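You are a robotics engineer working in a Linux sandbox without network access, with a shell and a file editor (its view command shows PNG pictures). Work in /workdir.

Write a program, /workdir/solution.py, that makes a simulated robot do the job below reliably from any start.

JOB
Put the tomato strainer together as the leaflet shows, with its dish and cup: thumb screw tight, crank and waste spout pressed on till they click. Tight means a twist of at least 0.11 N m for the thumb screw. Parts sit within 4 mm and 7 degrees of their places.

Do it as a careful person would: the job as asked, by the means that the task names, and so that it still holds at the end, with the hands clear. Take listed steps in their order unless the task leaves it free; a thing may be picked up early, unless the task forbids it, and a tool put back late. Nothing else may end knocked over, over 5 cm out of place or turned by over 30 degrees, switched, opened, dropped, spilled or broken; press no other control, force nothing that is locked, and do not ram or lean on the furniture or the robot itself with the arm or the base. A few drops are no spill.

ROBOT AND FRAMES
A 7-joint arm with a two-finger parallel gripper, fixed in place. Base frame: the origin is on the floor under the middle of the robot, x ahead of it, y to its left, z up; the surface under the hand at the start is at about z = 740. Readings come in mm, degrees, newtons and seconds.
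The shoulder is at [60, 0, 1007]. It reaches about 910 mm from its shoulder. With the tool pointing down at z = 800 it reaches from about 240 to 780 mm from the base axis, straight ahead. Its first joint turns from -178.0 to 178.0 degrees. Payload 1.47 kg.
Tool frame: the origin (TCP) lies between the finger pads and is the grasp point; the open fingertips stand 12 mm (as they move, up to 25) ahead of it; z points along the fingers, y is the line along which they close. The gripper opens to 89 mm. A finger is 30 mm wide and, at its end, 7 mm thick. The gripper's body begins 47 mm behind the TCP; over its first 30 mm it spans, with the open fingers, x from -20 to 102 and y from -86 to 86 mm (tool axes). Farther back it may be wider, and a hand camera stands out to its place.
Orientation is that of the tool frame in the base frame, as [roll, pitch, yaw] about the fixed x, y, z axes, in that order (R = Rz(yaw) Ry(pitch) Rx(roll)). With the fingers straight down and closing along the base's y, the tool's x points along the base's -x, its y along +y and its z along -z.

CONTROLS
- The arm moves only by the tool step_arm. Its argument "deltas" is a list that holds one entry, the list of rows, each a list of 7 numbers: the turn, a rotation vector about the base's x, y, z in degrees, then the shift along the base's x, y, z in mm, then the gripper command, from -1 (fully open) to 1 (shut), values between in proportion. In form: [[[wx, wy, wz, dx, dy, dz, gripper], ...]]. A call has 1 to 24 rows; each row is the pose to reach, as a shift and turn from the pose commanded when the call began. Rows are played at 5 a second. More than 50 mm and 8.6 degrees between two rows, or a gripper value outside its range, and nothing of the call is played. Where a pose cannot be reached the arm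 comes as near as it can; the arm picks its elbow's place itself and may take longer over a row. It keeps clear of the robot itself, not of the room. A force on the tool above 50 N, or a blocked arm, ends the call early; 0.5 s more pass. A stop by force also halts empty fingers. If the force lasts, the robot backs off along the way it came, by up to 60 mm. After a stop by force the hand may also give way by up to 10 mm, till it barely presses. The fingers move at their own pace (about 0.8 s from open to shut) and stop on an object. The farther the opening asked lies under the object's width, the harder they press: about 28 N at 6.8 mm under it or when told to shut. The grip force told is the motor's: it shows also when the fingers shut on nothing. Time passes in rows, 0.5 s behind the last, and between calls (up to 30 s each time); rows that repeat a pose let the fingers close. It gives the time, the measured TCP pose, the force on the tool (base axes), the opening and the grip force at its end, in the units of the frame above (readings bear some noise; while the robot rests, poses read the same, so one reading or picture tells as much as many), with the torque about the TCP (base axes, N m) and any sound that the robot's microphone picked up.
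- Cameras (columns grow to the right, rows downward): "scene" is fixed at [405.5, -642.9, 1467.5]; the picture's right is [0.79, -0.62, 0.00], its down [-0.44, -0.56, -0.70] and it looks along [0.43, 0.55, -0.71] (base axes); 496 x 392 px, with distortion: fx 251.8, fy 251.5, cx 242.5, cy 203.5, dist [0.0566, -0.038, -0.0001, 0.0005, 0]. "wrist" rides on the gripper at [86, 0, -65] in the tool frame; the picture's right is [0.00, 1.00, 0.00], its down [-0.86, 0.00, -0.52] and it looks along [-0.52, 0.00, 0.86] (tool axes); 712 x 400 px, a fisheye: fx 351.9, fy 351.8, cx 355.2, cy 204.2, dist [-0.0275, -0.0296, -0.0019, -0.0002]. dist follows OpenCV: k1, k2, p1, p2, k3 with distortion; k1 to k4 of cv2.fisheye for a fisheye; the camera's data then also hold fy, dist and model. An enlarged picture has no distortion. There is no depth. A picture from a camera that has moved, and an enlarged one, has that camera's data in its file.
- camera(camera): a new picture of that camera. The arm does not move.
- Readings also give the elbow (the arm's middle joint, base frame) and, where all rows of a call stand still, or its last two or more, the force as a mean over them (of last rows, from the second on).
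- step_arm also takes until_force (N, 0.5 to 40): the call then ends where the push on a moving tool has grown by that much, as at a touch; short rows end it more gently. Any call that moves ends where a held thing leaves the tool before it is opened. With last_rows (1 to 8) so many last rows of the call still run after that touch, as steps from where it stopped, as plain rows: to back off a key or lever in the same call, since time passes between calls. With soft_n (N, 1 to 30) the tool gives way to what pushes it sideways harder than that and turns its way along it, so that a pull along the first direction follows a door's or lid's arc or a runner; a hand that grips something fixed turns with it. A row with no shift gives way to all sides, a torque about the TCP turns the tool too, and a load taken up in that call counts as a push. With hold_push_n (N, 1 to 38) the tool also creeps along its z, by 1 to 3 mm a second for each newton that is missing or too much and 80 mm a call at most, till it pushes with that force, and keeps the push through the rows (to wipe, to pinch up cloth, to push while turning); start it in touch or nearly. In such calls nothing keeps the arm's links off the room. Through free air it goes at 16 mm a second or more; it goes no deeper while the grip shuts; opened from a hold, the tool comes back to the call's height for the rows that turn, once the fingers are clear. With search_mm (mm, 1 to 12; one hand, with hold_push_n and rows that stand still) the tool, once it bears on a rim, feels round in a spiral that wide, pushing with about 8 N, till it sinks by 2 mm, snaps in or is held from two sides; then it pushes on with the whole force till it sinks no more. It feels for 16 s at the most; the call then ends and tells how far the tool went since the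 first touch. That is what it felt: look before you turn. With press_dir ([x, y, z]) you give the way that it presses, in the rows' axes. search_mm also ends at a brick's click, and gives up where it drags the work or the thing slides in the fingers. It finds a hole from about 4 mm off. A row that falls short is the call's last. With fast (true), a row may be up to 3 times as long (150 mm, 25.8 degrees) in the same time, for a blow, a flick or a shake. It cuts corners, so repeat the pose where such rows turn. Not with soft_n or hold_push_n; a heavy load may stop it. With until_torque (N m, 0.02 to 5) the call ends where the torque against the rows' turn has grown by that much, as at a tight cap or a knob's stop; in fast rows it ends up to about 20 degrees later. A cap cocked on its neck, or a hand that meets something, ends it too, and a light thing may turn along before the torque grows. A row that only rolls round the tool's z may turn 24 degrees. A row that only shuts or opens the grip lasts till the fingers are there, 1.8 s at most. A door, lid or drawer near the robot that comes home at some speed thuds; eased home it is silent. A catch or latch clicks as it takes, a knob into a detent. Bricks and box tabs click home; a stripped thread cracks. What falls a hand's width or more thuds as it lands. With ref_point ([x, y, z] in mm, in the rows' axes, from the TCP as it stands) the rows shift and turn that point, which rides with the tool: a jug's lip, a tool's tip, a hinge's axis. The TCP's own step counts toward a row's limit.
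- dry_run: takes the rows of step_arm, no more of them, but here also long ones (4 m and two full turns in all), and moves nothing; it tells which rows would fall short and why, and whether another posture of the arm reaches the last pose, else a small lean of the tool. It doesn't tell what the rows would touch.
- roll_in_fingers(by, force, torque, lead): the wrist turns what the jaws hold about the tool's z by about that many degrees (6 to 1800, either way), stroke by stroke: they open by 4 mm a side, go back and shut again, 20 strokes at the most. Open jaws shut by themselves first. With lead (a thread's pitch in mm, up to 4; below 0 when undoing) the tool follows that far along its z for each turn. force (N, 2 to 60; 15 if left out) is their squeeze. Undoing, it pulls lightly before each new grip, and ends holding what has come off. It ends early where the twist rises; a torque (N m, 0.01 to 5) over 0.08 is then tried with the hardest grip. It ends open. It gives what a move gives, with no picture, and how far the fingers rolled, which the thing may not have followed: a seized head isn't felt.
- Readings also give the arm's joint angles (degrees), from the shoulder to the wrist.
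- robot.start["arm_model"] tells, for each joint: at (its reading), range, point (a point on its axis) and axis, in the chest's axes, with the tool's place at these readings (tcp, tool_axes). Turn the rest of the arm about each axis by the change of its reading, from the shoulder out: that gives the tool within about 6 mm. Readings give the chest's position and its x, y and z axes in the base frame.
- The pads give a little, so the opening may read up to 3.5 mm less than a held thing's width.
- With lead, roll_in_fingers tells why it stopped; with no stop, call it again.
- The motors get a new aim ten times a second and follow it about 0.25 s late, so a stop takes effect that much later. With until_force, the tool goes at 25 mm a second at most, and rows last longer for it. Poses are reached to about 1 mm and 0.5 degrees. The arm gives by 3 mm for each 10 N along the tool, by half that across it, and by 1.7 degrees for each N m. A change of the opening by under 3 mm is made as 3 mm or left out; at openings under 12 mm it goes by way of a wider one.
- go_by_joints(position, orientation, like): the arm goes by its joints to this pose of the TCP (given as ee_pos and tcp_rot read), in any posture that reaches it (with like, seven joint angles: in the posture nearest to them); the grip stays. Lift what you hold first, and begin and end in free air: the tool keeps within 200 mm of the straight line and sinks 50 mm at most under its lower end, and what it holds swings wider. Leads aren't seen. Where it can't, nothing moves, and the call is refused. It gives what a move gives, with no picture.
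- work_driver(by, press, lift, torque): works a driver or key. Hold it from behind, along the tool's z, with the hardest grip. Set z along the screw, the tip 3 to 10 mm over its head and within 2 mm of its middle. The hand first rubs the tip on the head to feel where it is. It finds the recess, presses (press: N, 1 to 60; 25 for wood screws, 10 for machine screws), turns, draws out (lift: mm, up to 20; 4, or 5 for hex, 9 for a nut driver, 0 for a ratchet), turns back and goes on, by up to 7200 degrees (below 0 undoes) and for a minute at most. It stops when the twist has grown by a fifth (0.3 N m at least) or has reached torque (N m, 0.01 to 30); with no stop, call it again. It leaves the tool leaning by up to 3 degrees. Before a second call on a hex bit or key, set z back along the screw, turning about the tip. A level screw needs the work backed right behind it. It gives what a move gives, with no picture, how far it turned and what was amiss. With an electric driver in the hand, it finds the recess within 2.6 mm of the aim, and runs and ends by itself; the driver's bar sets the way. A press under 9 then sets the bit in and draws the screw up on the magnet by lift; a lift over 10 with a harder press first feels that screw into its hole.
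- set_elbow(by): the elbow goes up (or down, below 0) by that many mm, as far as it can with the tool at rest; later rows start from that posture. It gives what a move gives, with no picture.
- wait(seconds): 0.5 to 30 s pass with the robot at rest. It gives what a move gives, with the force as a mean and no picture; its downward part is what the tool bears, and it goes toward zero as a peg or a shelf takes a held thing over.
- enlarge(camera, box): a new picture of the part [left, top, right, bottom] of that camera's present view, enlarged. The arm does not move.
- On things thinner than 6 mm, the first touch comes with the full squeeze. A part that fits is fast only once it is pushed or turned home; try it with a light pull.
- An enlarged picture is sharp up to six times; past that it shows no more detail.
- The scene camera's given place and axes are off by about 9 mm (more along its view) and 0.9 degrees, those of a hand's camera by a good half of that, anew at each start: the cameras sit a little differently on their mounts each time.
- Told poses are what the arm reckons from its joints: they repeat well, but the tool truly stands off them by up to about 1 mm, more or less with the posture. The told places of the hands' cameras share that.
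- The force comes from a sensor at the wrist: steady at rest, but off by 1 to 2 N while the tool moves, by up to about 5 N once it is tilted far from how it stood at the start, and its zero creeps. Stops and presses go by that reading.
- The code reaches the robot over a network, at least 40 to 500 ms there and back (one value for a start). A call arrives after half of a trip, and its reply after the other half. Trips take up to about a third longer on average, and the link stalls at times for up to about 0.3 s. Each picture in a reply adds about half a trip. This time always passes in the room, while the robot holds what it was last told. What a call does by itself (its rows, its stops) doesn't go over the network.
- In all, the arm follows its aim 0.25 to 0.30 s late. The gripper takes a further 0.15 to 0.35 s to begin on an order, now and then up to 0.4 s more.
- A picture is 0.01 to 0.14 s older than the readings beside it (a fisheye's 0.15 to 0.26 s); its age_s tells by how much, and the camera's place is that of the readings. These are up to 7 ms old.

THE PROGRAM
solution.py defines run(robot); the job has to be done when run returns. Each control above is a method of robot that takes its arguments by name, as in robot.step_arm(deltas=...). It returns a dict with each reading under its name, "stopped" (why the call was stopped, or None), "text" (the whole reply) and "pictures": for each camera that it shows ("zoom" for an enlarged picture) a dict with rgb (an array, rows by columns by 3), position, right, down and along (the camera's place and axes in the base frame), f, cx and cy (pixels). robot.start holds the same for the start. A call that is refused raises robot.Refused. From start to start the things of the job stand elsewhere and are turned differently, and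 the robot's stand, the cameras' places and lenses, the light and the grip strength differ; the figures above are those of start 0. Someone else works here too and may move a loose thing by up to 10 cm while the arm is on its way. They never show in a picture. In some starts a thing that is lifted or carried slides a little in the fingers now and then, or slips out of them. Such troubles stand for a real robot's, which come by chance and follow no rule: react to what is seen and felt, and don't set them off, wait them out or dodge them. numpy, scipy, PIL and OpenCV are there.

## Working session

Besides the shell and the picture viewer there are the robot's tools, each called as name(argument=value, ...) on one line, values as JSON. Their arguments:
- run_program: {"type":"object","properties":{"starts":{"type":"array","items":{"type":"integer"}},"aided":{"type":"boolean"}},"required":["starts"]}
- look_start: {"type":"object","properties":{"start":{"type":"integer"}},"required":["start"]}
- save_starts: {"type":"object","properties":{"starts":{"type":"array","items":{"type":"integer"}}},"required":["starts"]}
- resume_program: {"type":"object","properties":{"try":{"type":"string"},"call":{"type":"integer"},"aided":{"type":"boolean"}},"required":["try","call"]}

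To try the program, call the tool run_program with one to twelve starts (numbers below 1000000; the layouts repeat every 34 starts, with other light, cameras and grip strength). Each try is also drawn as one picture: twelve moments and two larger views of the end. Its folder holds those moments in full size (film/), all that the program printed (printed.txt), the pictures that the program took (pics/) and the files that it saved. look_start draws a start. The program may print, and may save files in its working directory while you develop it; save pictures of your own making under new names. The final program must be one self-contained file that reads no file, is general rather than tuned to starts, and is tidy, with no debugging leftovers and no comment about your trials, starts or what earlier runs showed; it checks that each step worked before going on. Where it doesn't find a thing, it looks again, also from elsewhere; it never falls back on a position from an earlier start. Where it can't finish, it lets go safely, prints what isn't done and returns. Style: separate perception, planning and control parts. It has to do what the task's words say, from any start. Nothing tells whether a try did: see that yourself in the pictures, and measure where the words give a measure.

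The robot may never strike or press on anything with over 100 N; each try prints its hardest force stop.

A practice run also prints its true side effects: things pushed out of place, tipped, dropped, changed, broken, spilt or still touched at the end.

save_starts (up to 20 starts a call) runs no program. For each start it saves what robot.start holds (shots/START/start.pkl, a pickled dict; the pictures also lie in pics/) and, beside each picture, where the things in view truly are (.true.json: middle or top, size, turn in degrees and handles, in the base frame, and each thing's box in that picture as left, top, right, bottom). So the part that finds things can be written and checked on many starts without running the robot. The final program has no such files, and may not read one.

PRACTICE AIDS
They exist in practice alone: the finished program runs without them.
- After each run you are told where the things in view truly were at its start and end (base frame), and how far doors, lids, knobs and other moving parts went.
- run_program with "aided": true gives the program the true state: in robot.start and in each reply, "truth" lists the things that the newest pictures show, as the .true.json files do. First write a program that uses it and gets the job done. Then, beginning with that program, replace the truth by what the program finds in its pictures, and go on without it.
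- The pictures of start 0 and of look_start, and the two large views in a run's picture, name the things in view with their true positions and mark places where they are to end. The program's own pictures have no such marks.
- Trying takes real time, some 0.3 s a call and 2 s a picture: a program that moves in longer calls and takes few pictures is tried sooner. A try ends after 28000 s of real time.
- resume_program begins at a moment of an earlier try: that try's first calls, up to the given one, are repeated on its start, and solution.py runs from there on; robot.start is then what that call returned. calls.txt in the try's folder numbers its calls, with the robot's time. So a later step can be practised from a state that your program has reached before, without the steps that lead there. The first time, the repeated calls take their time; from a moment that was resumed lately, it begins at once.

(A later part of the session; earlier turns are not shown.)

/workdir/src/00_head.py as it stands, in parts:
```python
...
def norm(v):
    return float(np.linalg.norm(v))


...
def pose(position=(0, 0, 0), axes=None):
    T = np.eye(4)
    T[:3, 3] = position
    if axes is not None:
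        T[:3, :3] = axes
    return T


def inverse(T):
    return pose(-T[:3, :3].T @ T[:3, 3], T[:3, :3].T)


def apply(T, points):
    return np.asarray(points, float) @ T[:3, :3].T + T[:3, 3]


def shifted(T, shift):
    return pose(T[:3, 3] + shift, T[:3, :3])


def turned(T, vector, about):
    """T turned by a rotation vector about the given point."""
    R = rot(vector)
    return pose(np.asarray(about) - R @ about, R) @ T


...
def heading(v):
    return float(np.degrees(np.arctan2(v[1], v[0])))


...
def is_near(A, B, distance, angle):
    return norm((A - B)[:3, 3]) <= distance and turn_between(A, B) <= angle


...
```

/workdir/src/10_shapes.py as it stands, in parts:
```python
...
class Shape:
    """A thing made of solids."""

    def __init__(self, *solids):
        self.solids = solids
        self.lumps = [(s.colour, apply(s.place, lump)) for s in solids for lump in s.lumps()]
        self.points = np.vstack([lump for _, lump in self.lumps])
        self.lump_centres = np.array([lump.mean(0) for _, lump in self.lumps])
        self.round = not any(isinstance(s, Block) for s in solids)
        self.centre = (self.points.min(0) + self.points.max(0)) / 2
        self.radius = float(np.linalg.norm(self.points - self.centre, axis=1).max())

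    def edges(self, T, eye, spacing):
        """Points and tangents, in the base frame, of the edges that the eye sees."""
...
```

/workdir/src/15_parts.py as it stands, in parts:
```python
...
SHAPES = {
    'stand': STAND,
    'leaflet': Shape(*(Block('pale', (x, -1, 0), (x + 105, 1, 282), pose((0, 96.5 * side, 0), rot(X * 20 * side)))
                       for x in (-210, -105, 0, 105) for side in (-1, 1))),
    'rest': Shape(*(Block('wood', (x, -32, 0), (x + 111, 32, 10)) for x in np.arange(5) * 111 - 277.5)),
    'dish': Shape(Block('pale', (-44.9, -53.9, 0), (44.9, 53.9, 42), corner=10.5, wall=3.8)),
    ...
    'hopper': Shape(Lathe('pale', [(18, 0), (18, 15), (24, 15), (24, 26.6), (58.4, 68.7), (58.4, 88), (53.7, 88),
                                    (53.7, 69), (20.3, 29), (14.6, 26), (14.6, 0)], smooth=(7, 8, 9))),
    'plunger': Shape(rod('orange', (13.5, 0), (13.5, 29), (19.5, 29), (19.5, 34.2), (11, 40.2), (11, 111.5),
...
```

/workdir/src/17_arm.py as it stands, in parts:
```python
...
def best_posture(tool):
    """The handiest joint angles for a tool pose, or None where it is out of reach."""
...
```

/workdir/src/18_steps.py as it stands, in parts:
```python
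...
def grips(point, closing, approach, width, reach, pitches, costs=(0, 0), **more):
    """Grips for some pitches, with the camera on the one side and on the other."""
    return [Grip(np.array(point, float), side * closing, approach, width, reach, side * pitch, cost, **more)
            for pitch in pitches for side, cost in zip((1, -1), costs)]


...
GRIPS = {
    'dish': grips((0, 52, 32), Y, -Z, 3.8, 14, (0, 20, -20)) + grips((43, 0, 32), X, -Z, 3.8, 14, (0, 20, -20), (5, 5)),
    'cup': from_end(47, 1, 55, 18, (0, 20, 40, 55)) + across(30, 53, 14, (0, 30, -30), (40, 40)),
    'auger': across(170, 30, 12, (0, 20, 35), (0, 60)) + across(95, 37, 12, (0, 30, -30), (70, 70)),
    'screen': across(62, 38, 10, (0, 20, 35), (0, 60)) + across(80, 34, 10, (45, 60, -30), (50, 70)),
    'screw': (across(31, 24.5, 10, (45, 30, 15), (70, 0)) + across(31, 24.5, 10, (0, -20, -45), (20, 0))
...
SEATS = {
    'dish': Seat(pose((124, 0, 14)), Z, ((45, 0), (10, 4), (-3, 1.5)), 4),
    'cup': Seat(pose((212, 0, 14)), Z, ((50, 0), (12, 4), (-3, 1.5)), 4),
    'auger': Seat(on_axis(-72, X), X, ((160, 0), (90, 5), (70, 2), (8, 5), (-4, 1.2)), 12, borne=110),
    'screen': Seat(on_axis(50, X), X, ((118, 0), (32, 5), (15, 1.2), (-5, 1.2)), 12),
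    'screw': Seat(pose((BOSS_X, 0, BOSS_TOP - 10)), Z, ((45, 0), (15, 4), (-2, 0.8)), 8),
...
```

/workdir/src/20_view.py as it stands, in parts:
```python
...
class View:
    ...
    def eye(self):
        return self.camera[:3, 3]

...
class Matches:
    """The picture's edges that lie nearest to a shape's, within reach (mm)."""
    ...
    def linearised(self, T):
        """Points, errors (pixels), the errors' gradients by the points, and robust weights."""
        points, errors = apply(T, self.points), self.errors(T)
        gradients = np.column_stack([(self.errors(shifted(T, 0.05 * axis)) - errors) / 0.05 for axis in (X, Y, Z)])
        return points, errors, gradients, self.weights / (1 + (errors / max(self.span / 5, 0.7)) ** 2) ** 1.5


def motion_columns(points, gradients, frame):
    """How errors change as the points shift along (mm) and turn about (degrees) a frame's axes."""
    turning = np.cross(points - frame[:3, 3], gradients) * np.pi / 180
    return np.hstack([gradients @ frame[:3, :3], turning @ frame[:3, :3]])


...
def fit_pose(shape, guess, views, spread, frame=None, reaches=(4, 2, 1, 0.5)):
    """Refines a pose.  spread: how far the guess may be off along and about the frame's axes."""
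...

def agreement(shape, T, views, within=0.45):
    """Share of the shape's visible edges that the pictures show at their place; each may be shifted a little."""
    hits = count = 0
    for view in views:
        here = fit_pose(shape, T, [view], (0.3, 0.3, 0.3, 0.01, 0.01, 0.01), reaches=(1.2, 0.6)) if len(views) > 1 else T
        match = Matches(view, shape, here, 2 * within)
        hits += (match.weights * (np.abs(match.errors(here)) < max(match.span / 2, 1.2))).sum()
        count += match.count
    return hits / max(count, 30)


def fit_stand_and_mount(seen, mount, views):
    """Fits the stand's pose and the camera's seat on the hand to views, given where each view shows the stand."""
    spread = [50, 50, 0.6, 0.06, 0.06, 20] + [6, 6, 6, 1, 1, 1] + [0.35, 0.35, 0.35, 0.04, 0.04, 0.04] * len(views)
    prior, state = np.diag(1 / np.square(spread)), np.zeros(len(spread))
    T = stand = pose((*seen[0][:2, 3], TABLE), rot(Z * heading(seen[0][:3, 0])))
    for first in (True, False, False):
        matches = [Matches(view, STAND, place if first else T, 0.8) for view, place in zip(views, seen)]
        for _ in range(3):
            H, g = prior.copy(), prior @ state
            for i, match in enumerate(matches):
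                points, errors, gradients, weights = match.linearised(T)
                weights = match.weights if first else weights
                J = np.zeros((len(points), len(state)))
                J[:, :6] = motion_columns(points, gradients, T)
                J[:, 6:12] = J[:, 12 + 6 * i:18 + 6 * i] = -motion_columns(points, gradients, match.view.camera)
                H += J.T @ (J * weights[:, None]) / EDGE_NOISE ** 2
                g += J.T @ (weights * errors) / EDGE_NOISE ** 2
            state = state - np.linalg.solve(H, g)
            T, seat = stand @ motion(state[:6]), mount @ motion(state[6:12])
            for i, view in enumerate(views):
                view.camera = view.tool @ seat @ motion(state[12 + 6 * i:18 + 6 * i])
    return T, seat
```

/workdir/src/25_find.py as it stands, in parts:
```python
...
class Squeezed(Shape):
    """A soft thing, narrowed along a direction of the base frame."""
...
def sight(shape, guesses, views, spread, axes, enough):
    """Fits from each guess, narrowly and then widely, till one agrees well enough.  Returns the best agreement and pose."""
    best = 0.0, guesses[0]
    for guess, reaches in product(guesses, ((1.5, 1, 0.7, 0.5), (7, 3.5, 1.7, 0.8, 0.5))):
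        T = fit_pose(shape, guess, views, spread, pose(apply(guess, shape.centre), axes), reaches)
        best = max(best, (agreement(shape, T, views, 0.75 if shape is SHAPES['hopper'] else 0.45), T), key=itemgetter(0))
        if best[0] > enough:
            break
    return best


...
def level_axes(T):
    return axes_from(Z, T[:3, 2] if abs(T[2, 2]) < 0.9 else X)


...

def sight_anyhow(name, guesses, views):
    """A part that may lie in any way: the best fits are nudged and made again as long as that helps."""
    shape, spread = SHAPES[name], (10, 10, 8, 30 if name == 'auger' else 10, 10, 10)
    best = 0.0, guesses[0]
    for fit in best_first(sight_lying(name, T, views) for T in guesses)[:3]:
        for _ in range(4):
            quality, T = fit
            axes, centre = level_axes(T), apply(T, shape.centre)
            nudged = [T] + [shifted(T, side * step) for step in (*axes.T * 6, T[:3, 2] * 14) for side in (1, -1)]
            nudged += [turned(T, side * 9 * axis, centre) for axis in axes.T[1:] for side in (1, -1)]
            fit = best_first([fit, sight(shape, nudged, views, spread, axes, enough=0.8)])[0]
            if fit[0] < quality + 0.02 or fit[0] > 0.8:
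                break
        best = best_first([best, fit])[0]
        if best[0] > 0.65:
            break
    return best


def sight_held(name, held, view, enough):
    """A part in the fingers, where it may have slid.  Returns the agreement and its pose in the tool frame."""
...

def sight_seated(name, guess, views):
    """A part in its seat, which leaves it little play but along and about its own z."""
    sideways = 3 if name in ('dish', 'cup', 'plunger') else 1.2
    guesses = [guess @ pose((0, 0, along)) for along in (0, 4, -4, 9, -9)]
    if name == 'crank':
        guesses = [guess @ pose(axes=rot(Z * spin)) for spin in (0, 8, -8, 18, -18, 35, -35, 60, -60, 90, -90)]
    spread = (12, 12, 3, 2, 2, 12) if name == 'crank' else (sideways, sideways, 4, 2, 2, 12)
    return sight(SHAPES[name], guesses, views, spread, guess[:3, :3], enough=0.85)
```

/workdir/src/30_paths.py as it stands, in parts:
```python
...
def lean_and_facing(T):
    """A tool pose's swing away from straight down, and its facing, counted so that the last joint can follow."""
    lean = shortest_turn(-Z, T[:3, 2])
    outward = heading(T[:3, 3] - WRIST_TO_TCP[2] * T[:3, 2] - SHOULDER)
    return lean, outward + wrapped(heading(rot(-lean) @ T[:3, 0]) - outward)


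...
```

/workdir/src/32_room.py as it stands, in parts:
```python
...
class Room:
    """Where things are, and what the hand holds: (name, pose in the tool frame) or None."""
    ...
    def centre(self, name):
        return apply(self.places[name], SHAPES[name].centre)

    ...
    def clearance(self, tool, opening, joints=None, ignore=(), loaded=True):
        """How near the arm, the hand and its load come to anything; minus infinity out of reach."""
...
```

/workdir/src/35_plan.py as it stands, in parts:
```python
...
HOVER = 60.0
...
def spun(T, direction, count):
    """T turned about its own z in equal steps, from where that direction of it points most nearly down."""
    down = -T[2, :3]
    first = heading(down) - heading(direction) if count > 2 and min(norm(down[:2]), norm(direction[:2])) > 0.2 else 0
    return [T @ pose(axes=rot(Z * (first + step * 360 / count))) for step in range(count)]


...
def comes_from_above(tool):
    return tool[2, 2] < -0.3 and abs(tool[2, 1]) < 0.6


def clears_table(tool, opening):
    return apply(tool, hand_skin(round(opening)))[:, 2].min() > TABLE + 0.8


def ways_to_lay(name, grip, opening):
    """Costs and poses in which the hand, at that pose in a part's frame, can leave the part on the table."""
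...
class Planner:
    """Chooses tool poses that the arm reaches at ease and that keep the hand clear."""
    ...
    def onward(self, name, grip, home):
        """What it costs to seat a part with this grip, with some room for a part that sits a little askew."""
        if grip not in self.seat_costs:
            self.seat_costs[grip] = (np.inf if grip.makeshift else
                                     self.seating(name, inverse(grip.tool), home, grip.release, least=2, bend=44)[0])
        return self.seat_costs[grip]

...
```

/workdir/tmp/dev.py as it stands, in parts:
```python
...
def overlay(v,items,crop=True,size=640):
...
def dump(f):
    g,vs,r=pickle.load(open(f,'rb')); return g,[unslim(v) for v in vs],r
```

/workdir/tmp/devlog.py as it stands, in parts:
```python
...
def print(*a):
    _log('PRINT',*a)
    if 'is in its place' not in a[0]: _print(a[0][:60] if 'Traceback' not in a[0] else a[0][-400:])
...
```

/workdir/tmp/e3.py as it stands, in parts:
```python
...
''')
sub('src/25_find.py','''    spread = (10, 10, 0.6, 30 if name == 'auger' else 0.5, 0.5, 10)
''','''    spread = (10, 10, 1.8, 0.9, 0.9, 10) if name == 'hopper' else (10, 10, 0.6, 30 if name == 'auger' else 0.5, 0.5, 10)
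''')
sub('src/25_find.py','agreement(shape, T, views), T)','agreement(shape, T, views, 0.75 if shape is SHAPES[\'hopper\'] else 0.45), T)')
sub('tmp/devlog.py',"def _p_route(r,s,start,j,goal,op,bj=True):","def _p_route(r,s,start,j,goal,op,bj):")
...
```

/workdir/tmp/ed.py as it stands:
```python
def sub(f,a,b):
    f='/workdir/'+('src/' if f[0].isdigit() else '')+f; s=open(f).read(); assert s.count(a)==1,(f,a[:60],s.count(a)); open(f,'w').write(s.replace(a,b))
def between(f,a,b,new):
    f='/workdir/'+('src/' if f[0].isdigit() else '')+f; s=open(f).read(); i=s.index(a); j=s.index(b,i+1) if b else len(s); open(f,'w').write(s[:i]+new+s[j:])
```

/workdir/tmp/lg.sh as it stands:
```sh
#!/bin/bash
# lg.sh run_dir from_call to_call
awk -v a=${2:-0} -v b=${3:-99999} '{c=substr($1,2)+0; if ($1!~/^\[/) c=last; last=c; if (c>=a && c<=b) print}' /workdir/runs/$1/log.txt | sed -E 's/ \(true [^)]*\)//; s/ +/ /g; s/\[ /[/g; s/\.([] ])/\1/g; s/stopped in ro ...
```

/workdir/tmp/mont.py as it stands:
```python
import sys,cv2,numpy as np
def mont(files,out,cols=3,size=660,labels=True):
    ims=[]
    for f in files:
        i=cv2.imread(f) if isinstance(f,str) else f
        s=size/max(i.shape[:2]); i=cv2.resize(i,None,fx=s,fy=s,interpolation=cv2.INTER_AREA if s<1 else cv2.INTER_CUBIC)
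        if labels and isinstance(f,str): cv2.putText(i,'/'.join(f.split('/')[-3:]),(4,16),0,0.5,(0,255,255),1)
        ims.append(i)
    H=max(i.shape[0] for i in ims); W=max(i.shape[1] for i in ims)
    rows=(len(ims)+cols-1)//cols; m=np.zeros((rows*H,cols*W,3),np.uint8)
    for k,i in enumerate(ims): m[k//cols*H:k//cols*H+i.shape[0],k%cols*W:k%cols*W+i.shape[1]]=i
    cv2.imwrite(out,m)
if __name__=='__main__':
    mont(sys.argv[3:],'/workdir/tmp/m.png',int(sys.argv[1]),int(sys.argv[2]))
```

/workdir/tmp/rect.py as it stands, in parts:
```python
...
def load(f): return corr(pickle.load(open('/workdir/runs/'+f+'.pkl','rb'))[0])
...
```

```bash
cd /workdir/tmp && cat > g2.py <<'E'
from sim import *
from collections import Counter
def why(room,name):
    place=room.places[name]; pl=Planner(room); home=room.places['stand']@SEATS[name].home; out=[]
    for i,g in enumerate(GRIPS[name]):
        for T in spun(place,g.approach,{'dish':2,'crank':1}.get(name,24)):
            tool=T@g.tool
            if not comes_from_above(tool) or not clears_table(tool,g.opening): continue
            r=None
            for lift in (0,HOVER,15,35):
                t=shifted(tool,Z*lift); q=best_posture(t)
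                if q is None or q[3]<38: r='reach'; break
                for n in room.places:
                    c=room.clearance(t,g.opening,q,['table']+[o for o in room.places if o!=n],False)
                    if c<1: r=f'{n}{c:.0f}@{lift}'
                if r: break
            if not r: r='ok' if pl.onward(name,g,home)<np.inf else ('lay' if ways_to_lay(name,g.tool,g.opening) else 'NOLAY')
            l,f=lean_and_facing(tool); out.append(f'#{i} l{norm(l):.0f}>{heading(tool[:3,2]):.0f} f{f:.0f}:{r}')
    print(name,room.centre(name).round(),place[:3,2].round(2),{n:room.centre(n).round()[:2].tolist() for n in room.places if n!=name and norm(room.centre(n)-room.centre(name))<200}); print('   ','; '.join(out)[:1500] or 'no candidate')
if __name__=='__main__':
  for f in sys.argv[1:]:
    room=Room(); room.places,room.table,_,_=pickle.load(open(f,'rb')); why(room,f.split('_')[-1][:-4])
E
OMP_NUM_THREADS=1 python3 g2.py /tmp/fail_synth*_screw.pkl
```

```text
screw [730. 359. 752.] [0.67 0.74 0.  ] {'hopper': [725.0, 538.0], 'crank': [537.0, 377.0], 'plunger': [796.0, 316.0]}
    #1 l45>-132 f-132:reach; #2 l30>-132 f48:reach; #3 l30>-132 f-132:reach; #4 l15>-132 f48:reach; #5 l15>-132 f-132:reach; #6 l0>3 f48:reach; #7 l0>3 f-132:reach; #8 l20>48 f48:plunger-2@0; #9 l20>48 f-132:plunger-2@0; #10 l45>48 f48:auger-0@0; #12 l0>3 f138:reach; #12 l15>138 f138:reach; #12 l15>-42 f138:reach; #13 l0>3 f-42:reach; #13 l15>138 f-42:reach; #13 l15>-42 f-42:reach; #14 l30>138 f138:reach; #14 l45>138 f138:reach; #14 l60>138 f138:reach; #14 l15>-42 f138:reach; #14 l0>93 f138:reach; #14 l15>138 f138:reach; #15 l30>138 f-42:reach; #15 l15>-42 f-42:reach; #15 l0>93 f-42:reach; #15 l15>138 f-42:reach; #16 l30>-42 f138:reach; #16 l15>-42 f138:reach; #16 l0>16 f138:reach; #16 l15>138 f138:reach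; #17 l30>-42 f-42:reach; #17 l15>-42 f-42:reach; #17 l0>16 f-42:reach; #17 l15>138 f-42:reach; #17 l60>-42 f-42:reach; #17 l45>-42 f-42:reach; #18 l45>138 f138:reach; #18 l60>138 f138:reach; #18 l15>-42 f138:reach; #18 l0>12 f138:reach; #18 l15>138 f138:reach; #18 l30>138 f138:reach; #19 l15>-42 f-42:reach; #19 l0>12 f-42:reach; #19 l15>138 f-42:reach; #19 l30>138 f-42:reach; #20 l30>-42 f138:reach; #20 l15>-42 f138:reach; #20 l0>-4 f138:reach; #20 l15>138 f138:reach; #21 l45>-42 f-42:reach; #21 l30>-42 f-42:reach; #21 l15>-42 f-42:reach; #21 l0>-4 f-42:reach; #21 l15>138 f-42:reach; #21 l60>-42 f-42:reach
screw [671. 422. 752.] [0.98 0.2  0.  ] {'hopper': [795.0, 433.0], 'plunger': [599.0, 421.0]}
    #1 l45>-169 f191:reach; #2 l30>-169 f11:reach; #3 l30>-169 f191:reach; #4 l15>-169 f11:reach; #5 l15>-169 f191:reach; #6 l0>-34 f11:reach; #7 l0>-34 f191:reach; #8 l20>11 f11:plunger-10@0; #9 l20>11 f191:plunger-10@0; #10 l45>11 f11:plunger-9@0; #12 l0>-34 f101:reach; #12 l15>101 f101:hopper-2@0; #12 l15>-79 f101:reach; #13 l0>-34 f-79:reach; #13 l15>101 f-79:hopper-2@0; #13 l15>-79 f-79:reach; #14 l30>101 f101:hopper-2@0; #14 l45>101 f101:hopper-2@0; #14 l60>101 f101:stand-17@0; #14 l15>-79 f101:reach; #14 l0>56 f101:reach; #14 l15>101 f101:reach; #15 l30>101 f-79:hopper-2@0; #15 l15>-79 f-79:reach; #15 l0>56 f-79:reach; #15 l15>101 f-79:reach; #16 l30>-79 f101:reach; #16 l15>-79 f101:reach; #16 l0>-35 f101:reach; #16 l15>101 f101:hopper-2@0; #17 l30>-79 f-79:reach; #17 l15>-79 f-79:reach; #17 l0>-35 f-79:reach; #17 l15>101 f-79:hopper-2@0; #17 l60>-79 f-79:reach; #17 l45>-79 f-79:reach; #18 l45>101 f101:hopper-2@0; #18 l60>101 f101:stand-17@0; #18 l15>-79 f101:reach; #18 l0>-30 f101:reach; #18 l15>101 f101:reach; #18 l30>101 f101:hopper-2@0; #19 l15>-79 f-79:reach; #19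 l0>-30 f-79:reach; #19 l15>101 f-79:reach; #19 l30>101 f-79:hopper-2@0; #20 l30>-79 f101:reach; #20 l15>-79 f101:reach; #20 l0>-37 f101:reach; #20 l15>101 f101:hopper-2@0; #21 l45>-79 f-79:reach; #21 l30>-79 f-79:reach; #21 l15>-79 f-79:reach; #21 l0>-37 f-79:reach; #21 l15>101 f-79:hopper-2@0; #21 l60>-79 f-79:reach
screw [838. 113. 752.] [-0.2   0.98  0.  ] {'hopper': [757.0, 108.0]}
    #1 l45>-79 f-79:reach; #2 l30>-79 f101:reach; #3 l30>-79 f-79:reach; #4 l15>-79 f101:reach; #5 l15>-79 f-79:reach; #6 l0>56 f101:reach; #7 l0>56 f-79:reach; #8 l20>101 f101:reach; #9 l20>101 f-79:reach; #10 l45>101 f101:reach; #12 l0>56 f-169:reach; #12 l15>-169 f-169:reach; #12 l15>11 f-169:reach; #13 l0>56 f11:reach; #13 l15>-169 f11:reach; #13 l15>11 f11:reach; #14 l30>-169 f-169:reach; #14 l45>-169 f-169:reach; #14 l60>-169 f-169:reach; #14 l15>11 f-169:hopper-2@0; #14 l0>140 f-169:reach; #14 l15>-169 f-169:reach; #15 l30>-169 f11:reach; #15 l15>11 f11:hopper-2@0; #15 l0>140 f11:reach; #15 l15>-169 f11:reach; #16 l30>11 f-169:hopper-2@0; #16 l15>11 f-169:reach; #16 l0>55 f-169:reach; #16 l15>-169 f-169:reach; #17 l30>11 f11:hopper-2@0; #17 l15>11 f11:reach; #17 l0>55 f11:reach; #17 l15>-169 f11:reach; #17 l60>11 f11:screen-65@0; #17 l45>11 f11:screen-31@0; #18 l45>-169 f-169:reach; #18 l60>-169 f-169:reach; #18 l15>11 f-169:hopper-2@0; #18 l0>56 f-169:reach; #18 l15>-169 f-169:reach; #18 l30>-169 f-169:reach; #19 l15>11 f11:hopper-2@0; #19 l0>56 f11:reach; #19 l15>-169 f11:reach; #19 l30>-169 f11:reach; #20 l30>11 f-169:hopper-2@0; #20 l15>11 f-169:reach; #20 l0>49 f-169:reach; #20 l15>-169 f-169:reach; #21 l45>11 f11:screen-31@0; #21 l30>11 f11:hopper-2@0; #21 l15>11 f11:reach; #21 l0>49 f11:reach; #21 l15>-169 f11:reach; #21 l60>11 f11:screen-65@0
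```

```bash
cd /workdir/tmp && cat > g3.py <<'E'
from g2 import *
d=pickle.load(open('../runs/025_start11/s0131_screw.state','rb'))
room=Room(); room.places=d['places']; room.table=d['table']
GRIPS['screw']=grips((0, 0, 19), Z, -X, 38, 10, (15,20,25,30,35,40,45,52,60), makeshift=True)
why(room,'screw')
E
OMP_NUM_THREADS=1 python3 g3.py | tr ';' '\n' | grep -v "f17[0-9]\|f-17[0-9]\|>17[0-9]" | tr '\n' ';'; sed -i 's/\[:1500\]/[:int(os.environ.get("N",1500))]/' g2.py;  N=9000 OMP_NUM_THREADS=1 python3 g3.py | tr ';' '\n' | grep " f-[0-9]*:" | grep ">-[0-9] \|>-1[0-9] " | sort -u -k2,2 | tr '\n' ';'
```

```text
screw [843. 142. 752.] [-0.22 -0.98  0.  ] {};    #0 l15>-13 f-13:reach; #0 l30>-13 f-13:stand-5@0; #0 l15>167 f-13:reach; #0 l0>-88 f-13:reach; #1 l15>-13 f167:reach; #1 l30>-13 f167:stand-5@0; #1 l15>167 f167:reach; #1 l0>-88 f167:reach; #2 l20>-13 f-13:reach; #2 l35>-13 f-13:stand-16@0; #2 l50>-13 f-13:auger-1@0; #2 l65>-13 f-13:auger-3@0; #2 l10>167 f-13:reach; #2 l5>-13 f-13:reach; #3 l20>-13 f167:reach; #3 l35>-13 f167:stand-16@0; #3 l10>167 f167:reach; #3 l5>-13 f167:reach; #4 l25>-13 f-13:lay; #4 l40>-13 f-13:stand-20@0; #4 l55>-13 f-13:auger-5@0; #4 l5>167 f-13:reach; #4 l10>-13 f-13:reach; #5 l25>-13 f167:stand-2@15; #5 l40>-13 f167:stand-20@0; #5 l5>167 f167:reach; #5 l10>-13 f167:reach; #6 l30>-13 f-13:stand-3@0; #6 l45>-13 f-13:stand-22@0; #6 l60>-13 f-13:auger-5@0; #6 l15>167 f-13:reach; #6 l0>-66 f-13:reach; #6 l15>-13 f-13:reach; #7 l30>-13 f167:stand-3@0; #7 l15>167 f167:reach; #7 l0>-66 f167:reach; #7 l15>-13 f167:reach; #8 l35>-13 f-13:stand-14@0; #8 l50>-13 f-13:auger-1@0; #8 l65>-13 f-13:auger-3@0; #8 l10>167 f-13:reach; #8 l5>-13 f-13:reach; #8 l20>-13 f-13:reach; #9 l35>-13 f167:stand-14@0; #9 l10>167 f167:reach; #9 l5>-13 f167:reach; #9 l20>-13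 f167:reach; #10 l40>-13 f-13:stand-19@0; #10 l55>-13 f-13:auger-5@0; #10 l5>167 f-13:reach; #10 l10>-13 f-13:reach; #10 l25>-13 f-13:lay; #11 l40>-13 f167:stand-19@0; #11 l5>167 f167:reach; #11 l10>-13 f167:reach; #11 l25>-13 f167:stand-1@15; #12 l45>-13 f-13:stand-21@0; #12 l60>-13 f-13:auger-5@0; #12 l15>167 f-13:reach; #12 l0>-130 f-13:reach; #12 l15>-13 f-1; #4 l10>-13 f-13:reach;    #0 l15>-13 f-13:reach; #2 l20>-13 f-13:reach; #14 l22>-13 f-13:lay; #4 l25>-13 f-13:lay; #0 l30>-13 f-13:stand-5@0; #2 l35>-13 f-13:stand-16@0; #14 l37>-13 f-13:stand-15@0; #4 l40>-13 f-13:stand-20@0; #6 l45>-13 f-13:stand-22@0; #2 l50>-13 f-13:auger-1@0; #14 l52>-13 f-13:auger-4@0; #4 l55>-13 f-13:auger-5@0; #2 l5>-13 f-13:reach; #6 l60>-13 f-13:auger-5@0; #2 l65>-13 f-13:auger-3@0; #14 l67>-13 f-13:auger-4@0; #14 l7>-13 f-13:reach;
```

```bash
cd /workdir && grep -h -H "slipped\|missed\|not where it was\|not stayed" runs/02*/log.txt | sed 's/runs.//; s/.log.txt//; s/PRINT Trying again://' | cut -c1-90; echo; grep -H "held .* change" runs/02[2-5]*/log.txt | sed 's/runs.//; s/.log.txt//' | tr -s ' ' | sed 's/\[ /[/g' | awk '{s=$0; sub(/.*change \[/,"",s); split(s,a," "); if (a[1]^2+a[3]^2>9 || a[5]^2>25) print}' | cut -c1-130
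```

```text
021_start1:[251 598s]  the crank is not where it was.
021_start1:[322 723s]  the crank is not where it was.
021_start2:[113 207s]  the screen slipped out of the fingers.
022_start3:[270 644s]  the bushing slipped out of the fingers.
022_start7:[236 616s]  the crank is not where it was.
023_start2:[283 682s]  the hopper is not where it was.
023_start5:[317 856s]  the crank slipped out of the fingers.
023_start8:[221 520s]  the hopper is not where it was.
025_start10:[38 60s]  the fingers missed the dish.
025_start12:[38 71s]  the fingers missed the dish.
025_start5:[257 699s]  the crank slipped out of the fingers.

022_start1:[285 659s] held hopper q=0.86 gap 6.8 change [4.8 -1.7 2.5 -1.8 -1.3 -1.3] err [-0.3 -0. 0.3] (true [851.0, 290.0, 831.
022_start3:[219 557s] held bushing q=0.92 gap 29.7 change [2.9 0.3 -1.6 0.4 -1.2 0.3] err [0.8 1.2 1.8] (true [363.0, 231.0, 829.0
022_start3:[240 592s] held bushing q=0.80 gap 29.7 change [2.7 0.3 -1.9 0.3 -0.9 -0.1] err [2.6 -0. 2. ] (true [473.0, 475.0, 801.
022_start3:[255 618s] held bushing q=0.80 gap 29.7 change [2.9 0.1 -2. 0.2 -1.1 0. ] err [3.3 0.4 2.7] (true [472.0, 474.0, 800.0]
023_start2:[49 96s] held dish q=0.93 gap 2.9 change [0.1 -0.1 5.7 -0.2 0.2 -0.1] err [0.3 -0.5 0.3] (true [620.0, 96.0, 815.0] -90
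023_start4:[278 646s] held hopper q=0.89 gap 6.9 change [4.3 -1.7 3. -1.8 0.4 -1.2] err [0.6 -1.1 0.6] (true [756.0, 480.0, 831.0]
023_start5:[172 370s] held screw q=0.59 gap 24.0 change [4.5 0. 3. -0.1 -9. -0.6] err [-1.3 -2.3 0.7] (true [624.0, 209.0, 939.0] 
023_start5:[227 502s] held screw q=0.70 gap 24.0 change [-3.7 -0. 1.1 -0. 1.5 -0. ] err [0.7 -0.6 1. ] (true [620.0, 207.0, 936.0]
023_start5:[267 747s] held hopper q=0.91 gap 6.7 change [3.7 -1.5 2.1 -1.4 -0.8 -1. ] err [0.4 -0.5 0.6] (true [765.0, 420.0, 831.
023_start8:[72 118s] held cup q=0.93 gap 54.0 change [-0.2 0. -3.7 -0.3 -0.2 -0. ] err [0.1 0.5 -0. ] (true [620.0, 57.0, 834.0] -
023_start8:[212 505s] held hopper q=0.96 gap 6.7 change [3.1 1.6 2.3 1.6 0.1 1.1] err [-0.3 0.6 0. ] (true [766.0, 414.0, 831.0] 8
025_start12:[120 211s] held auger q=0.47 gap 30.1 change [-2.9 -0. 0.5 -0.1 10.1 0.1] err [0.2 -1.1 -5.6] (true [570.0, 19.0, 840.
025_start12:[147 260s] held auger q=0.55 gap 30.1 change [-4. 0.1 0.8 0.4 10.1 0. ] err [0.2 -0.5 -6.5] (true [570.0, 20.0, 841.0]
025_start12:[339 787s] held bushing q=0.80 gap 31.9 change [3. 0.1 -2. -0. -1.5 0.3] err [0.6 1.1 1. ] (true [570.0, 310.0, 847.0]
025_start5:[46 92s] held dish q=0.94 gap 2.9 change [0.4 -0.1 4.2 0.1 0.4 -0.1] err [-0.1 -1.4 -0.1] (true [621.0, 146.0, 816.0] -
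025_start5:[213 603s] held hopper q=0.87 gap 6.1 change [2. -1.5 2.3 -1.4 -1.2 -1. ] err [0.5 0.3 0.5] (true [763.0, 419.0, 830.0]
025_start8:[177 298s] held screw q=0.90 gap 23.9 change [2.9 0.1 3.5 0.1 1.1 -0.3] err [0. 0. -0.1] (true [621.0, 209.0, 935.0] -1
025_start8:[219 531s] held hopper q=0.87 gap 6.7 change [5.6 -1.6 2.3 -1.6 -0.6 -1.1] err [-0.9 0.2 0.6] (true [768.0, 415.0, 832.
025_start8:[271 614s] held crank q=0.94 gap 6.7 change [1.3 -0. 3.6 -0.5 -3.9 -0.1] err [-0.2 -0.3 0.3] (true [654.0, 386.0, 850.0
```

```bash
cd /workdir && W=170 tmp/lg.sh 025_start12 104 185; python3 tmp/mont.py 3 480 runs/025_start12/o0113_held_auger.jpg runs/025_start12/o0120_held_auger.jpg runs/025_start12/o0147_held_auger.jpg
```

```text
[107 191s] lying auger q=0.74 moved [1.7 0.1 0.6] 5deg err [-0.2 -0.2 -0.6]
[107 191s] grasp auger cost 18 #0 [389 77 799] lean 0>98 face -82
[111 200s] took auger gap 30.4 28.3
[113 202s] held auger q=0.66 gap 30.4 change [-0.5 0.4 -0 1.7 -0.2 -0 ] err [0.4 0.2 -0.5]
[117 208s] stand from here [-0 -0 0]
[120 211s] held auger q=0.47 gap 30.1 change [-2.9 -0 0.5 -0.1 10.1 0.1] err [0.2 -1.1 -5.6]
[123 215s] held auger q=0.45 gap 30.1 change [-0.5 0.1 0.2 0.4 -0 -0.1] err [0.2 -0.1 -6.1]
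[124 217s] laying auger [600 -410 771] lean 10>90 face -90
[128 229s] step_arm row 15: force [] F [-0.1 0.1 0.5] gap 30.1
[130 232s] PRINT Trying again: the auger is not yet where it should be.
[130 232s] grasp auger cost 15 #0 [600 -407 767] lean 0>-90 face -90
[134 238s] lying auger q=0.07 moved [0.2 -0.1 0.2] 60deg err [-16.3 -1.3 -4.4]
[134 238s] lying auger q=0.57 moved [-0.7 -2.6 1.8] 63deg err [0.1 0.5 -3.5]
[134 238s] grasp auger cost 21 #0 [617 -405 768] lean 0>90 face -90
[138 249s] took auger gap 30.4 27.7
[140 250s] held auger q=0.67 gap 30.4 change [1 0.6 -2.3 2.5 -0 -0 ] err [-0.3 -0.3 -0.4]
[144 257s] stand from here [-0 -0 0]
[147 260s] held auger q=0.55 gap 30.1 change [-4 0.1 0.8 0.4 10.1 0 ] err [0.2 -0.5 -6.5]
[150 264s] held auger q=0.58 gap 30.1 change [-0.1 -0 0.1 -0.1 0.1 -0 ] err [-0.1 0.1 -6.2]
[152 272s] step_arm row 5: force n [] F [-0.2 -2.2 -1.4] gap 30.1
[152 272s] push auger False short by 78.6 [570 118 855] lean 11>89 face -90 F [-0.2 -2.2 -1.4] gap 30.1 j [4 16 -3 117 15 48 80]
[156 279s] held auger q=0.54 gap 30.1 change [-0.3 -0.6 -1.2 -0.1 1.3 -0.3] err [1.1 0.6 -4.6]
[158 287s] step_arm row 5: force n [] F [1.3 -1.5 -1.3] gap 30.1
[158 287s] push auger False short by 78.5 [569 118 854] lean 12>89 face -90 F [1.3 -1.5 -1.3] gap 30.1 j [4 16 -3 117 17 48 79]
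[162 294s] held auger q=0.53 gap 30.1 change [-0.5 -0.1 -0 0.4 -0.1 -0.2] err [1.3 1.1 -3.5]
[164 302s] step_arm row 5: force n [] F [0 -1.9 -1.3] gap 30.1
[164 302s] push auger False short by 77.6 [571 118 854] lean 12>92 face -90 F [0 -1.9 -1.3] gap 30.1 j [4 16 -4 116 16 49 80]
[168 309s] held auger q=0.50 gap 30.1 change [0.5 -0.3 -0.2 -0.3 0.1 -0.1] err [0.9 0.9 -4.1]
[170 317s] step_arm row 5: force n [] F [0.7 -1.7 -0.7] gap 30.1
[170 317s] push auger False short by 78.2 [568 118 854] lean 12>89 face -90 F [0.7 -1.7 -0.7] gap 30.1 j [4 15 -4 118 17 48 79]
[174 324s] held auger q=0.81 gap 30.1 change [-0.2 0.2 -2.3 -0.5 0.1 -1.2] err [0.1 0.5 -0.5]
[177 328s] held auger q=0.85 gap 30.1 change [-0.1 0.4 0 2.5 -0 -0.6] err [0.1 0.5 0 ]
[180 341s] push auger True short by -0.5 [570 118 853] lean 12>102 face -92 F [-0.5 -4.5 -0.9] gap 30.1 j [10 18 -1 113 17 50 90]
[184 346s] seated auger q=0.72 offsets [-0.1 0.8 0.7] in stand [-72.1 1.1 105.4] err [0.5 -0.4 0.3]
[184 346s] PRINT The auger is in its place.
[184 346s] STEP place screen cpu 34
[184 346s] grasp screen cost 14 #0 [413 -85 800] lean 0>-126 face -81
```

View /workdir/tmp/m.png

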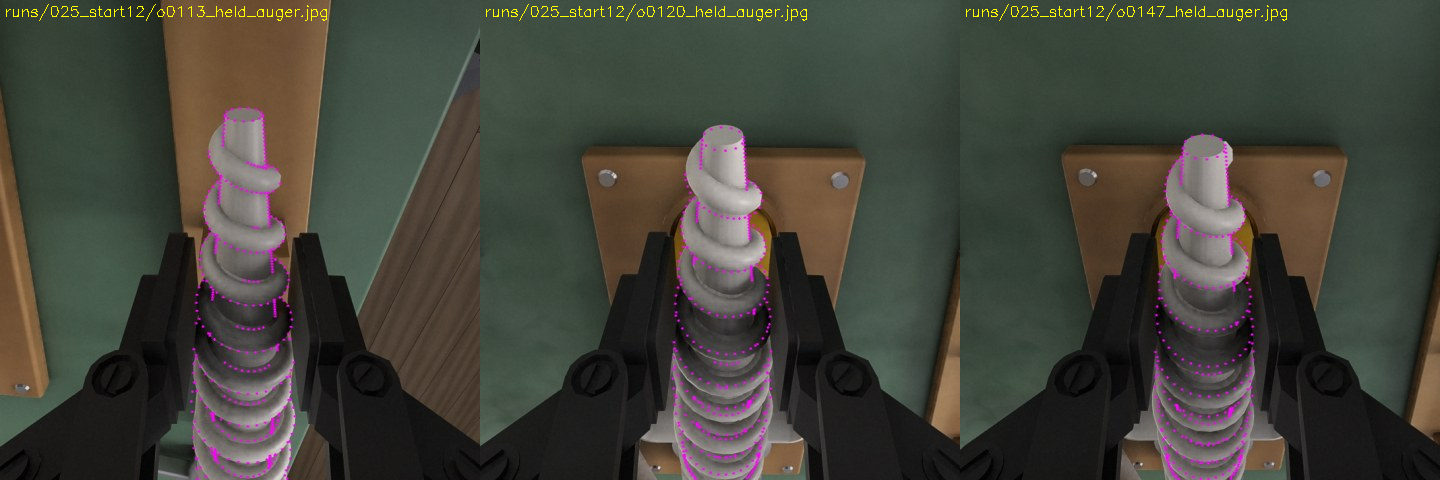

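```bash
cd /workdir/tmp && cat > hb.py <<'E'
# benchmark of sight_held under synthetic slides: hb.py part...
from dev import *
def cases(n,k=8):
    F=sorted(glob.glob(f'/workdir/runs/02[3-9]*/d*_held_{n}.pkl')); rng=np.random.default_rng(1); out=[]
    for f in rng.permutation(F):
        held,vs,(q,H)=dump(f)
        if q>0.62 and is_near(held,H,6,5): out.append((f,vs[0],q,H))
        if len(out)>=k: break
    return out
def error(n,A,B):
    ends=[Z*SHAPES[n].points[:,2].min(),Z*SHAPES[n].points[:,2].max()]+([X*68] if n in('crank','dish') else [])
    return np.linalg.norm(apply(A,ends)-apply(B,ends),axis=1)
for n in sys.argv[1:]:
    rng=np.random.default_rng(0); res=[]; t=time.time()
    for f,v,q,H in cases(n):
        for _ in range(3):
            S=turned(pose((rng.uniform(-6,6),0,rng.uniform(-7,3))),Y*rng.uniform(-16,16),(0,0,10))
            q2,H2=sight_held(n,S@H,v,0.9*q); res.append((error(n,H,H2)[0],error(n,H,H2).max(),q2/q))
    r=np.array(res); print(n,f'{(time.time()-t)/len(r):.1f}s each; tip err>1.5: {(r[:,0]>1.5).sum()}/{len(r)}; >3: {(r[:,1]>3).sum()}; ',[tuple(x.round(2).tolist()) for x in r if x[0]>1.5][:7],flush=True)
E
export OMP_NUM_THREADS=1; (python3 hb.py auger screen screw bushing dish > o1.txt 2>&1 & python3 hb.py cup crank spout hopper plunger > o2.txt 2>&1; wait); cat o1.txt o2.txt
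```

```text
auger 0.5s each; tip err>1.5: 16/24; >3: 14;  [(21.05, 21.05, 0.63), (23.16, 23.16, 0.58), (2.88, 2.88, 0.92), (17.42, 17.42, 0.6), (16.55, 16.56, 0.75), (22.68, 22.68, 0.54), (6.77, 6.77, 0.69)]
screen 0.6s each; tip err>1.5: 14/24; >3: 13;  [(5.95, 5.95, 0.67), (5.93, 5.93, 0.68), (5.57, 5.57, 0.73), (4.27, 12.26, 0.72), (5.94, 5.94, 0.69), (4.64, 13.08, 0.7), (5.36, 5.36, 0.73)]
screw 0.1s each; tip err>1.5: 1/24; >3: 0;  [(1.69, 1.69, 0.97)]
bushing 0.7s each; tip err>1.5: 12/24; >3: 0;  [(1.67, 1.67, 1.0), (1.9, 1.9, 1.0), (2.62, 2.62, 1.02), (2.02, 2.02, 0.99), (2.37, 2.37, 0.93), (2.06, 2.06, 1.03), (2.14, 2.14, 0.99)]
dish 0.2s each; tip err>1.5: 9/24; >3: 9;  [(3.51, 4.85, 0.72), (3.39, 4.5, 0.71), (2.3, 5.27, 0.93), (8.5, 9.14, 0.86), (11.44, 11.44, 0.67), (15.35, 49.06, 0.72), (1.65, 3.29, 1.01)]
cup 0.2s each; tip err>1.5: 0/24; >3: 0;  []
crank 0.1s each; tip err>1.5: 17/24; >3: 16;  [(6.09, 6.19, 0.99), (12.94, 12.94, 0.95), (5.19, 5.45, 0.98), (3.71, 3.71, 0.97), (6.94, 7.2, 0.98), (9.12, 10.27, 0.94), (4.2, 4.2, 0.98)]
spout 0.2s each; tip err>1.5: 1/24; >3: 2;  [(5.69, 5.69, 0.66)]
hopper 0.3s each; tip err>1.5: 14/24; >3: 13;  [(2.97, 2.97, 0.61), (2.43, 4.99, 0.51), (9.86, 9.86, 0.4), (5.43, 5.43, 0.51), (8.94, 8.94, 0.45), (1.9, 1.9, 0.69), (2.89, 2.89, 0.64)]
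plunger 0.2s each; tip err>1.5: 2/24; >3: 2;  [(13.2, 13.2, 0.65), (3.23, 3.34, 0.69)]
```

```bash
cd /workdir && python3 tmp/mont.py 4 390 $(ls runs/025_start{8,10}/o*_held_crank.jpg | head -4) $(ls runs/025_start10/o*_held_{hopper,dish,screen,bushing}.jpg | awk 'NR%2==0' | head -4)
```

```text
(no output)
```

View /workdir/tmp/m.png

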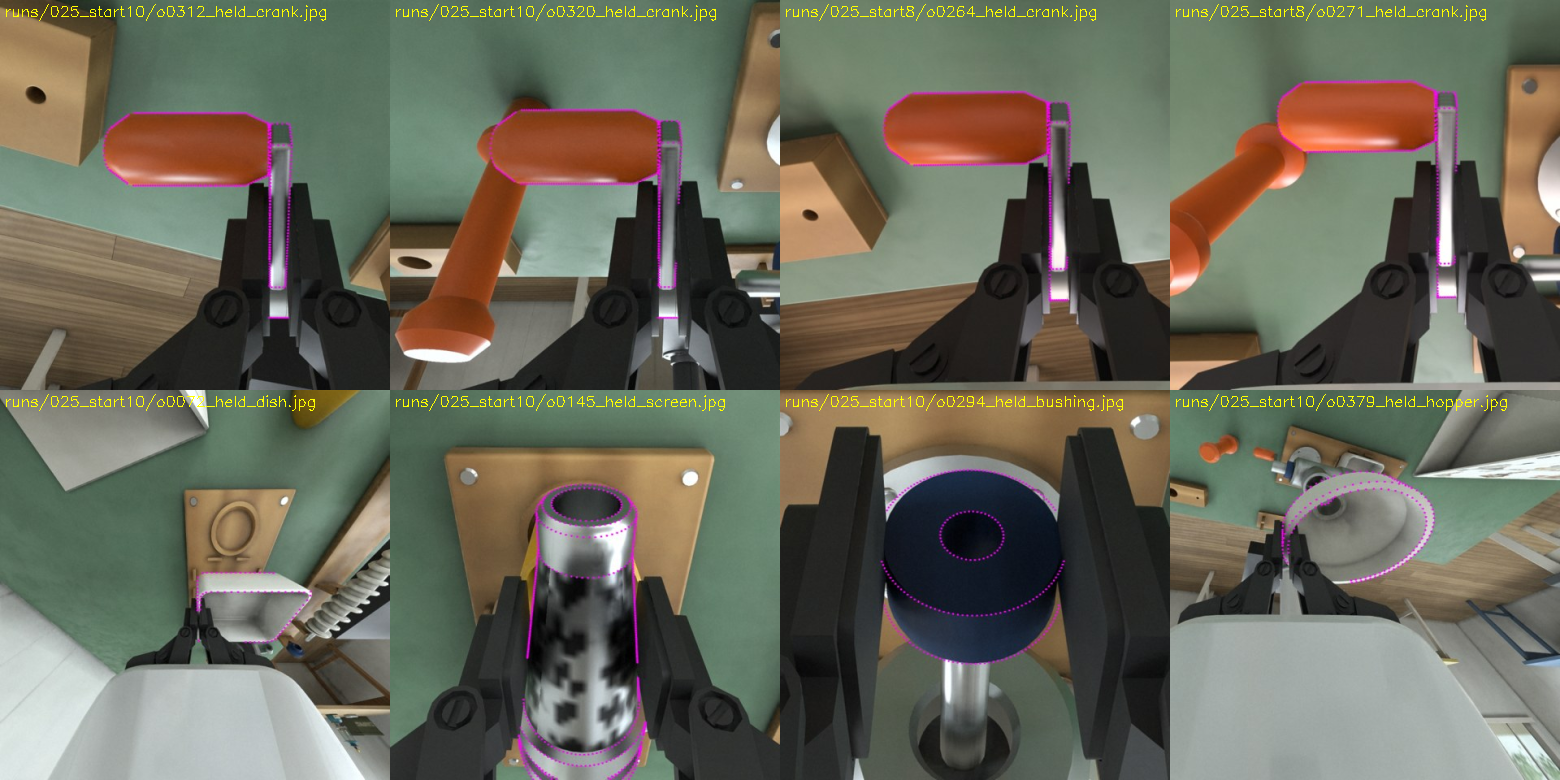

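```bash
cd /workdir/tmp && python3 - <<'E'
from ed import *
between('20_view.py','def agreement(','def fit_stand_and_mount','''def agreement(shape, T, views):
    """Share of the shape's visible edges that the pictures show at their place; each may be shifted a little.

    An edge counts the more, the fewer others there are to tell the same about the pose.
    """
    hits, columns = [], []
    for view in views:
        here = fit_pose(shape, T, [view], (0.3, 0.3, 0.3, 0.01, 0.01, 0.01), reaches=(1.2, 0.6)) if len(views) > 1 else T
        match = Matches(view, shape, here, 2 * shape.exact_to)
        points, errors, gradients, _ = match.linearised(here)
        hits.append(match.weights * (np.abs(errors) < max(match.span / 2, 1.2)))
        columns.append(motion_columns(points, gradients, pose(apply(here, shape.centre))))
    hits, J = np.concatenate(hits), np.vstack(columns)
    leverage = (J @ np.linalg.inv(J.T @ J + np.eye(6)) * J).sum(1)
    return (hits.sum() / max(len(hits), 30) + LEV * hits @ leverage / max(leverage.sum(), 3)) / (1 + LEV)


LEV = 0.7


''')
sub('10_shapes.py','''    """A thing made of solids."""

    def __init__(self, *solids):
        self.solids = solids
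''','''    """A thing made of solids, whose edges are known to within exact_to."""

    def __init__(self, *solids, exact_to=0.45):
        self.solids, self.exact_to = solids, exact_to
''')
sub('15_parts.py','''(14.6, 26), (14.6, 0)], smooth=(7, 8, 9))),''','''(14.6, 26), (14.6, 0)], smooth=(7, 8, 9)), exact_to=0.75),''')
sub('25_find.py',"agreement(shape, T, views, 0.75 if shape is SHAPES['hopper'] else 0.45)","agreement(shape, T, views)")
between('25_find.py','def sight_anyhow','def sight_seated','''def polished(fit, attempt, enough):
    """Tries for a better fit near the last one as long as that helps."""
    for _ in range(5):
        before = fit[0]
        if before < enough:
            fit = best_first([fit, attempt(fit[1])])[0]
        if fit[0] < before + 0.015:
            break
    return fit


def sight_anyhow(name, guesses, views):
    """A part that may lie in any way."""
    shape, spread = SHAPES[name], (10, 10, 8, 30 if name == 'auger' else 10, 10, 10)

    def attempt(T):
        axes, centre = level_axes(T), apply(T, shape.centre)
        nudged = [T] + [shifted(T, side * step) for step in (*axes.T * 6, T[:3, 2] * 14) for side in (1, -1)]
        nudged += [turned(T, side * 9 * axis, centre) for axis in axes.T[1:] for side in (1, -1)]
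        return sight(shape, nudged, views, spread, axes, enough=0.8)

    best = 0.0, guesses[0]
    for fit in best_first(sight_lying(name, T, views) for T in guesses)[:3]:
        if best[0] < 0.65:
            best = best_first([best, polished(fit, attempt, 0.8)])[0]
    return best


def sight_held(name, held, view, enough):
    """A part in the fingers, where it may have slid.  Returns the agreement and its pose in the tool frame."""
    tool, shapes = view.tool, [SHAPES[name]]
    if name == 'bushing':
        shapes = [Squeezed(SHAPES[name], tool[:3, 1], share) for share in (0.92, 0.94, 0.96, 0.98)]
    spread = (4, 0.5, 4, 8 if name == 'auger' else 2, 7, 2)

    def best_of(T, pitches, shifts):
        guesses = [tool @ turned(pose((x, 0, z)), Y * pitch, (0, 0, 14)) @ inverse(tool) @ T
                   for pitch, x, z in product(pitches, shifts, shifts)]
        fits = [sight(shape, guesses, [view], spread, tool[:3, :3], enough) for shape in shapes]
        return max(fits, key=lambda fit: fit[0] - 0.03 * min(norm((fit[1] - T)[:3, 3]), 5))

    fit = best_of(tool @ held, (0,), (0,))
    for pitches, shifts in (((0, 7, -7, 14, -14), (0, 5, -5)), ((23, -23, 35, -35, 50, -50), (0,))):
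        if fit[0] < enough:
            fit = best_first([(fit[0] + 0.02, fit[1]), best_of(tool @ held, pitches, shifts)])[0]
    quality, T = polished(fit, lambda T: best_of(T, (0, 3.5, -3.5), (0, 2.5, -2.5)), enough)
    return quality, inverse(tool) @ T


''')
sub('tmp/hb.py',"        for _ in range(3):","        q,H0=sight_held(n,H,v,0.3); Q.append(round(float(q),2))\n        for _ in range(3):")
sub('tmp/hb.py',"res=[];","res=[]; Q=[];")
sub('tmp/hb.py',"print(n,f","print(n,min(Q),max(Q),f")
sub('tmp/hb.py',"0.9*q)","0.95*q)")
E
export OMP_NUM_THREADS=1; (python3 hb.py auger screen screw bushing dish > o1.txt 2>&1 & python3 hb.py cup crank spout hopper plunger > o2.txt 2>&1; wait); cat o1.txt o2.txt
```

```text
auger 0.71 0.79 0.9s each; tip err>1.5: 2/24; >3: 1;  [(2.61, 2.61, 0.97), (3.23, 3.23, 0.96)]
screen 0.8 0.88 1.2s each; tip err>1.5: 0/24; >3: 0;  []
screw 0.71 0.95 0.1s each; tip err>1.5: 1/24; >3: 0;  [(1.69, 1.69, 0.96)]
bushing 0.78 0.94 1.5s each; tip err>1.5: 10/24; >3: 1;  [(1.66, 1.66, 1.0), (1.9, 1.9, 1.0), (3.24, 3.24, 0.97), (1.91, 1.91, 0.97), (2.14, 2.14, 0.99), (1.87, 1.87, 1.05), (1.53, 1.53, 1.05)]
dish 0.78 0.92 0.6s each; tip err>1.5: 2/24; >3: 2;  [(1.57, 3.16, 1.01), (1.67, 3.33, 1.01)]
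cup 0.93 0.96 0.4s each; tip err>1.5: 0/24; >3: 0;  []
crank 0.83 0.93 0.2s each; tip err>1.5: 12/24; >3: 10;  [(6.09, 6.19, 0.96), (12.94, 12.94, 0.96), (5.19, 5.45, 0.96), (2.43, 2.73, 0.98), (4.2, 4.2, 0.98), (9.33, 10.61, 0.97), (1.81, 1.93, 1.01)]
spout 0.92 0.98 0.2s each; tip err>1.5: 0/24; >3: 0;  []
hopper 0.79 0.91 0.6s each; tip err>1.5: 0/24; >3: 0;  []
plunger 0.86 0.96 0.6s each; tip err>1.5: 0/24; >3: 0;  []
```

```bash
cd /workdir/tmp && cat > hb2.py <<'E'
import sys; a=sys.argv[1:]; sys.argv=sys.argv[:1]
from hb import *
n=a[0]; rng=np.random.default_rng(0); ims=[]
for f,v,q,H in cases(n):
    q,H0=sight_held(n,H,v,0.3)
    for _ in range(3):
        S=turned(pose((rng.uniform(-6,6),0,rng.uniform(-7,3))),Y*rng.uniform(-16,16),(0,0,10))
        q2,H2=sight_held(n,S@H,v,0.95*q)
        if error(n,H,H2)[0]>4 and len(ims)<6:
            print(f,q,q2,six(H2@inverse(H)),error(n,H,H2))
            for k,T in enumerate((H,H2)):
                im=overlay(v,[(SHAPES[n],v.tool@T)],False,712)[:,300:620]; ims.append(im)
cv2.imwrite('m.png',np.hstack(ims)[:,:1920])
E
OMP_NUM_THREADS=1 python3 hb2.py crank
```

```text
/workdir/runs/023_start9/d0237_held_crank.pkl 0.933638587311228 0.8991985555237711 [ 3.6  -0.   -1.18  0.08 -5.29  0.02] [6.09 6.19 0.2 ]
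/workdir/runs/023_start9/d0237_held_crank.pkl 0.933638587311228 0.8995904060987129 [-7.    0.18  3.91  0.44 10.46  0.24] [12.94 12.34  0.55]
/workdir/runs/023_start3/d0336_held_crank.pkl 0.8807726643951778 0.8484408651475105 [ 3.16  0.05 -1.02  0.17 -4.65  0.08] [5.19 5.45 0.33]
```

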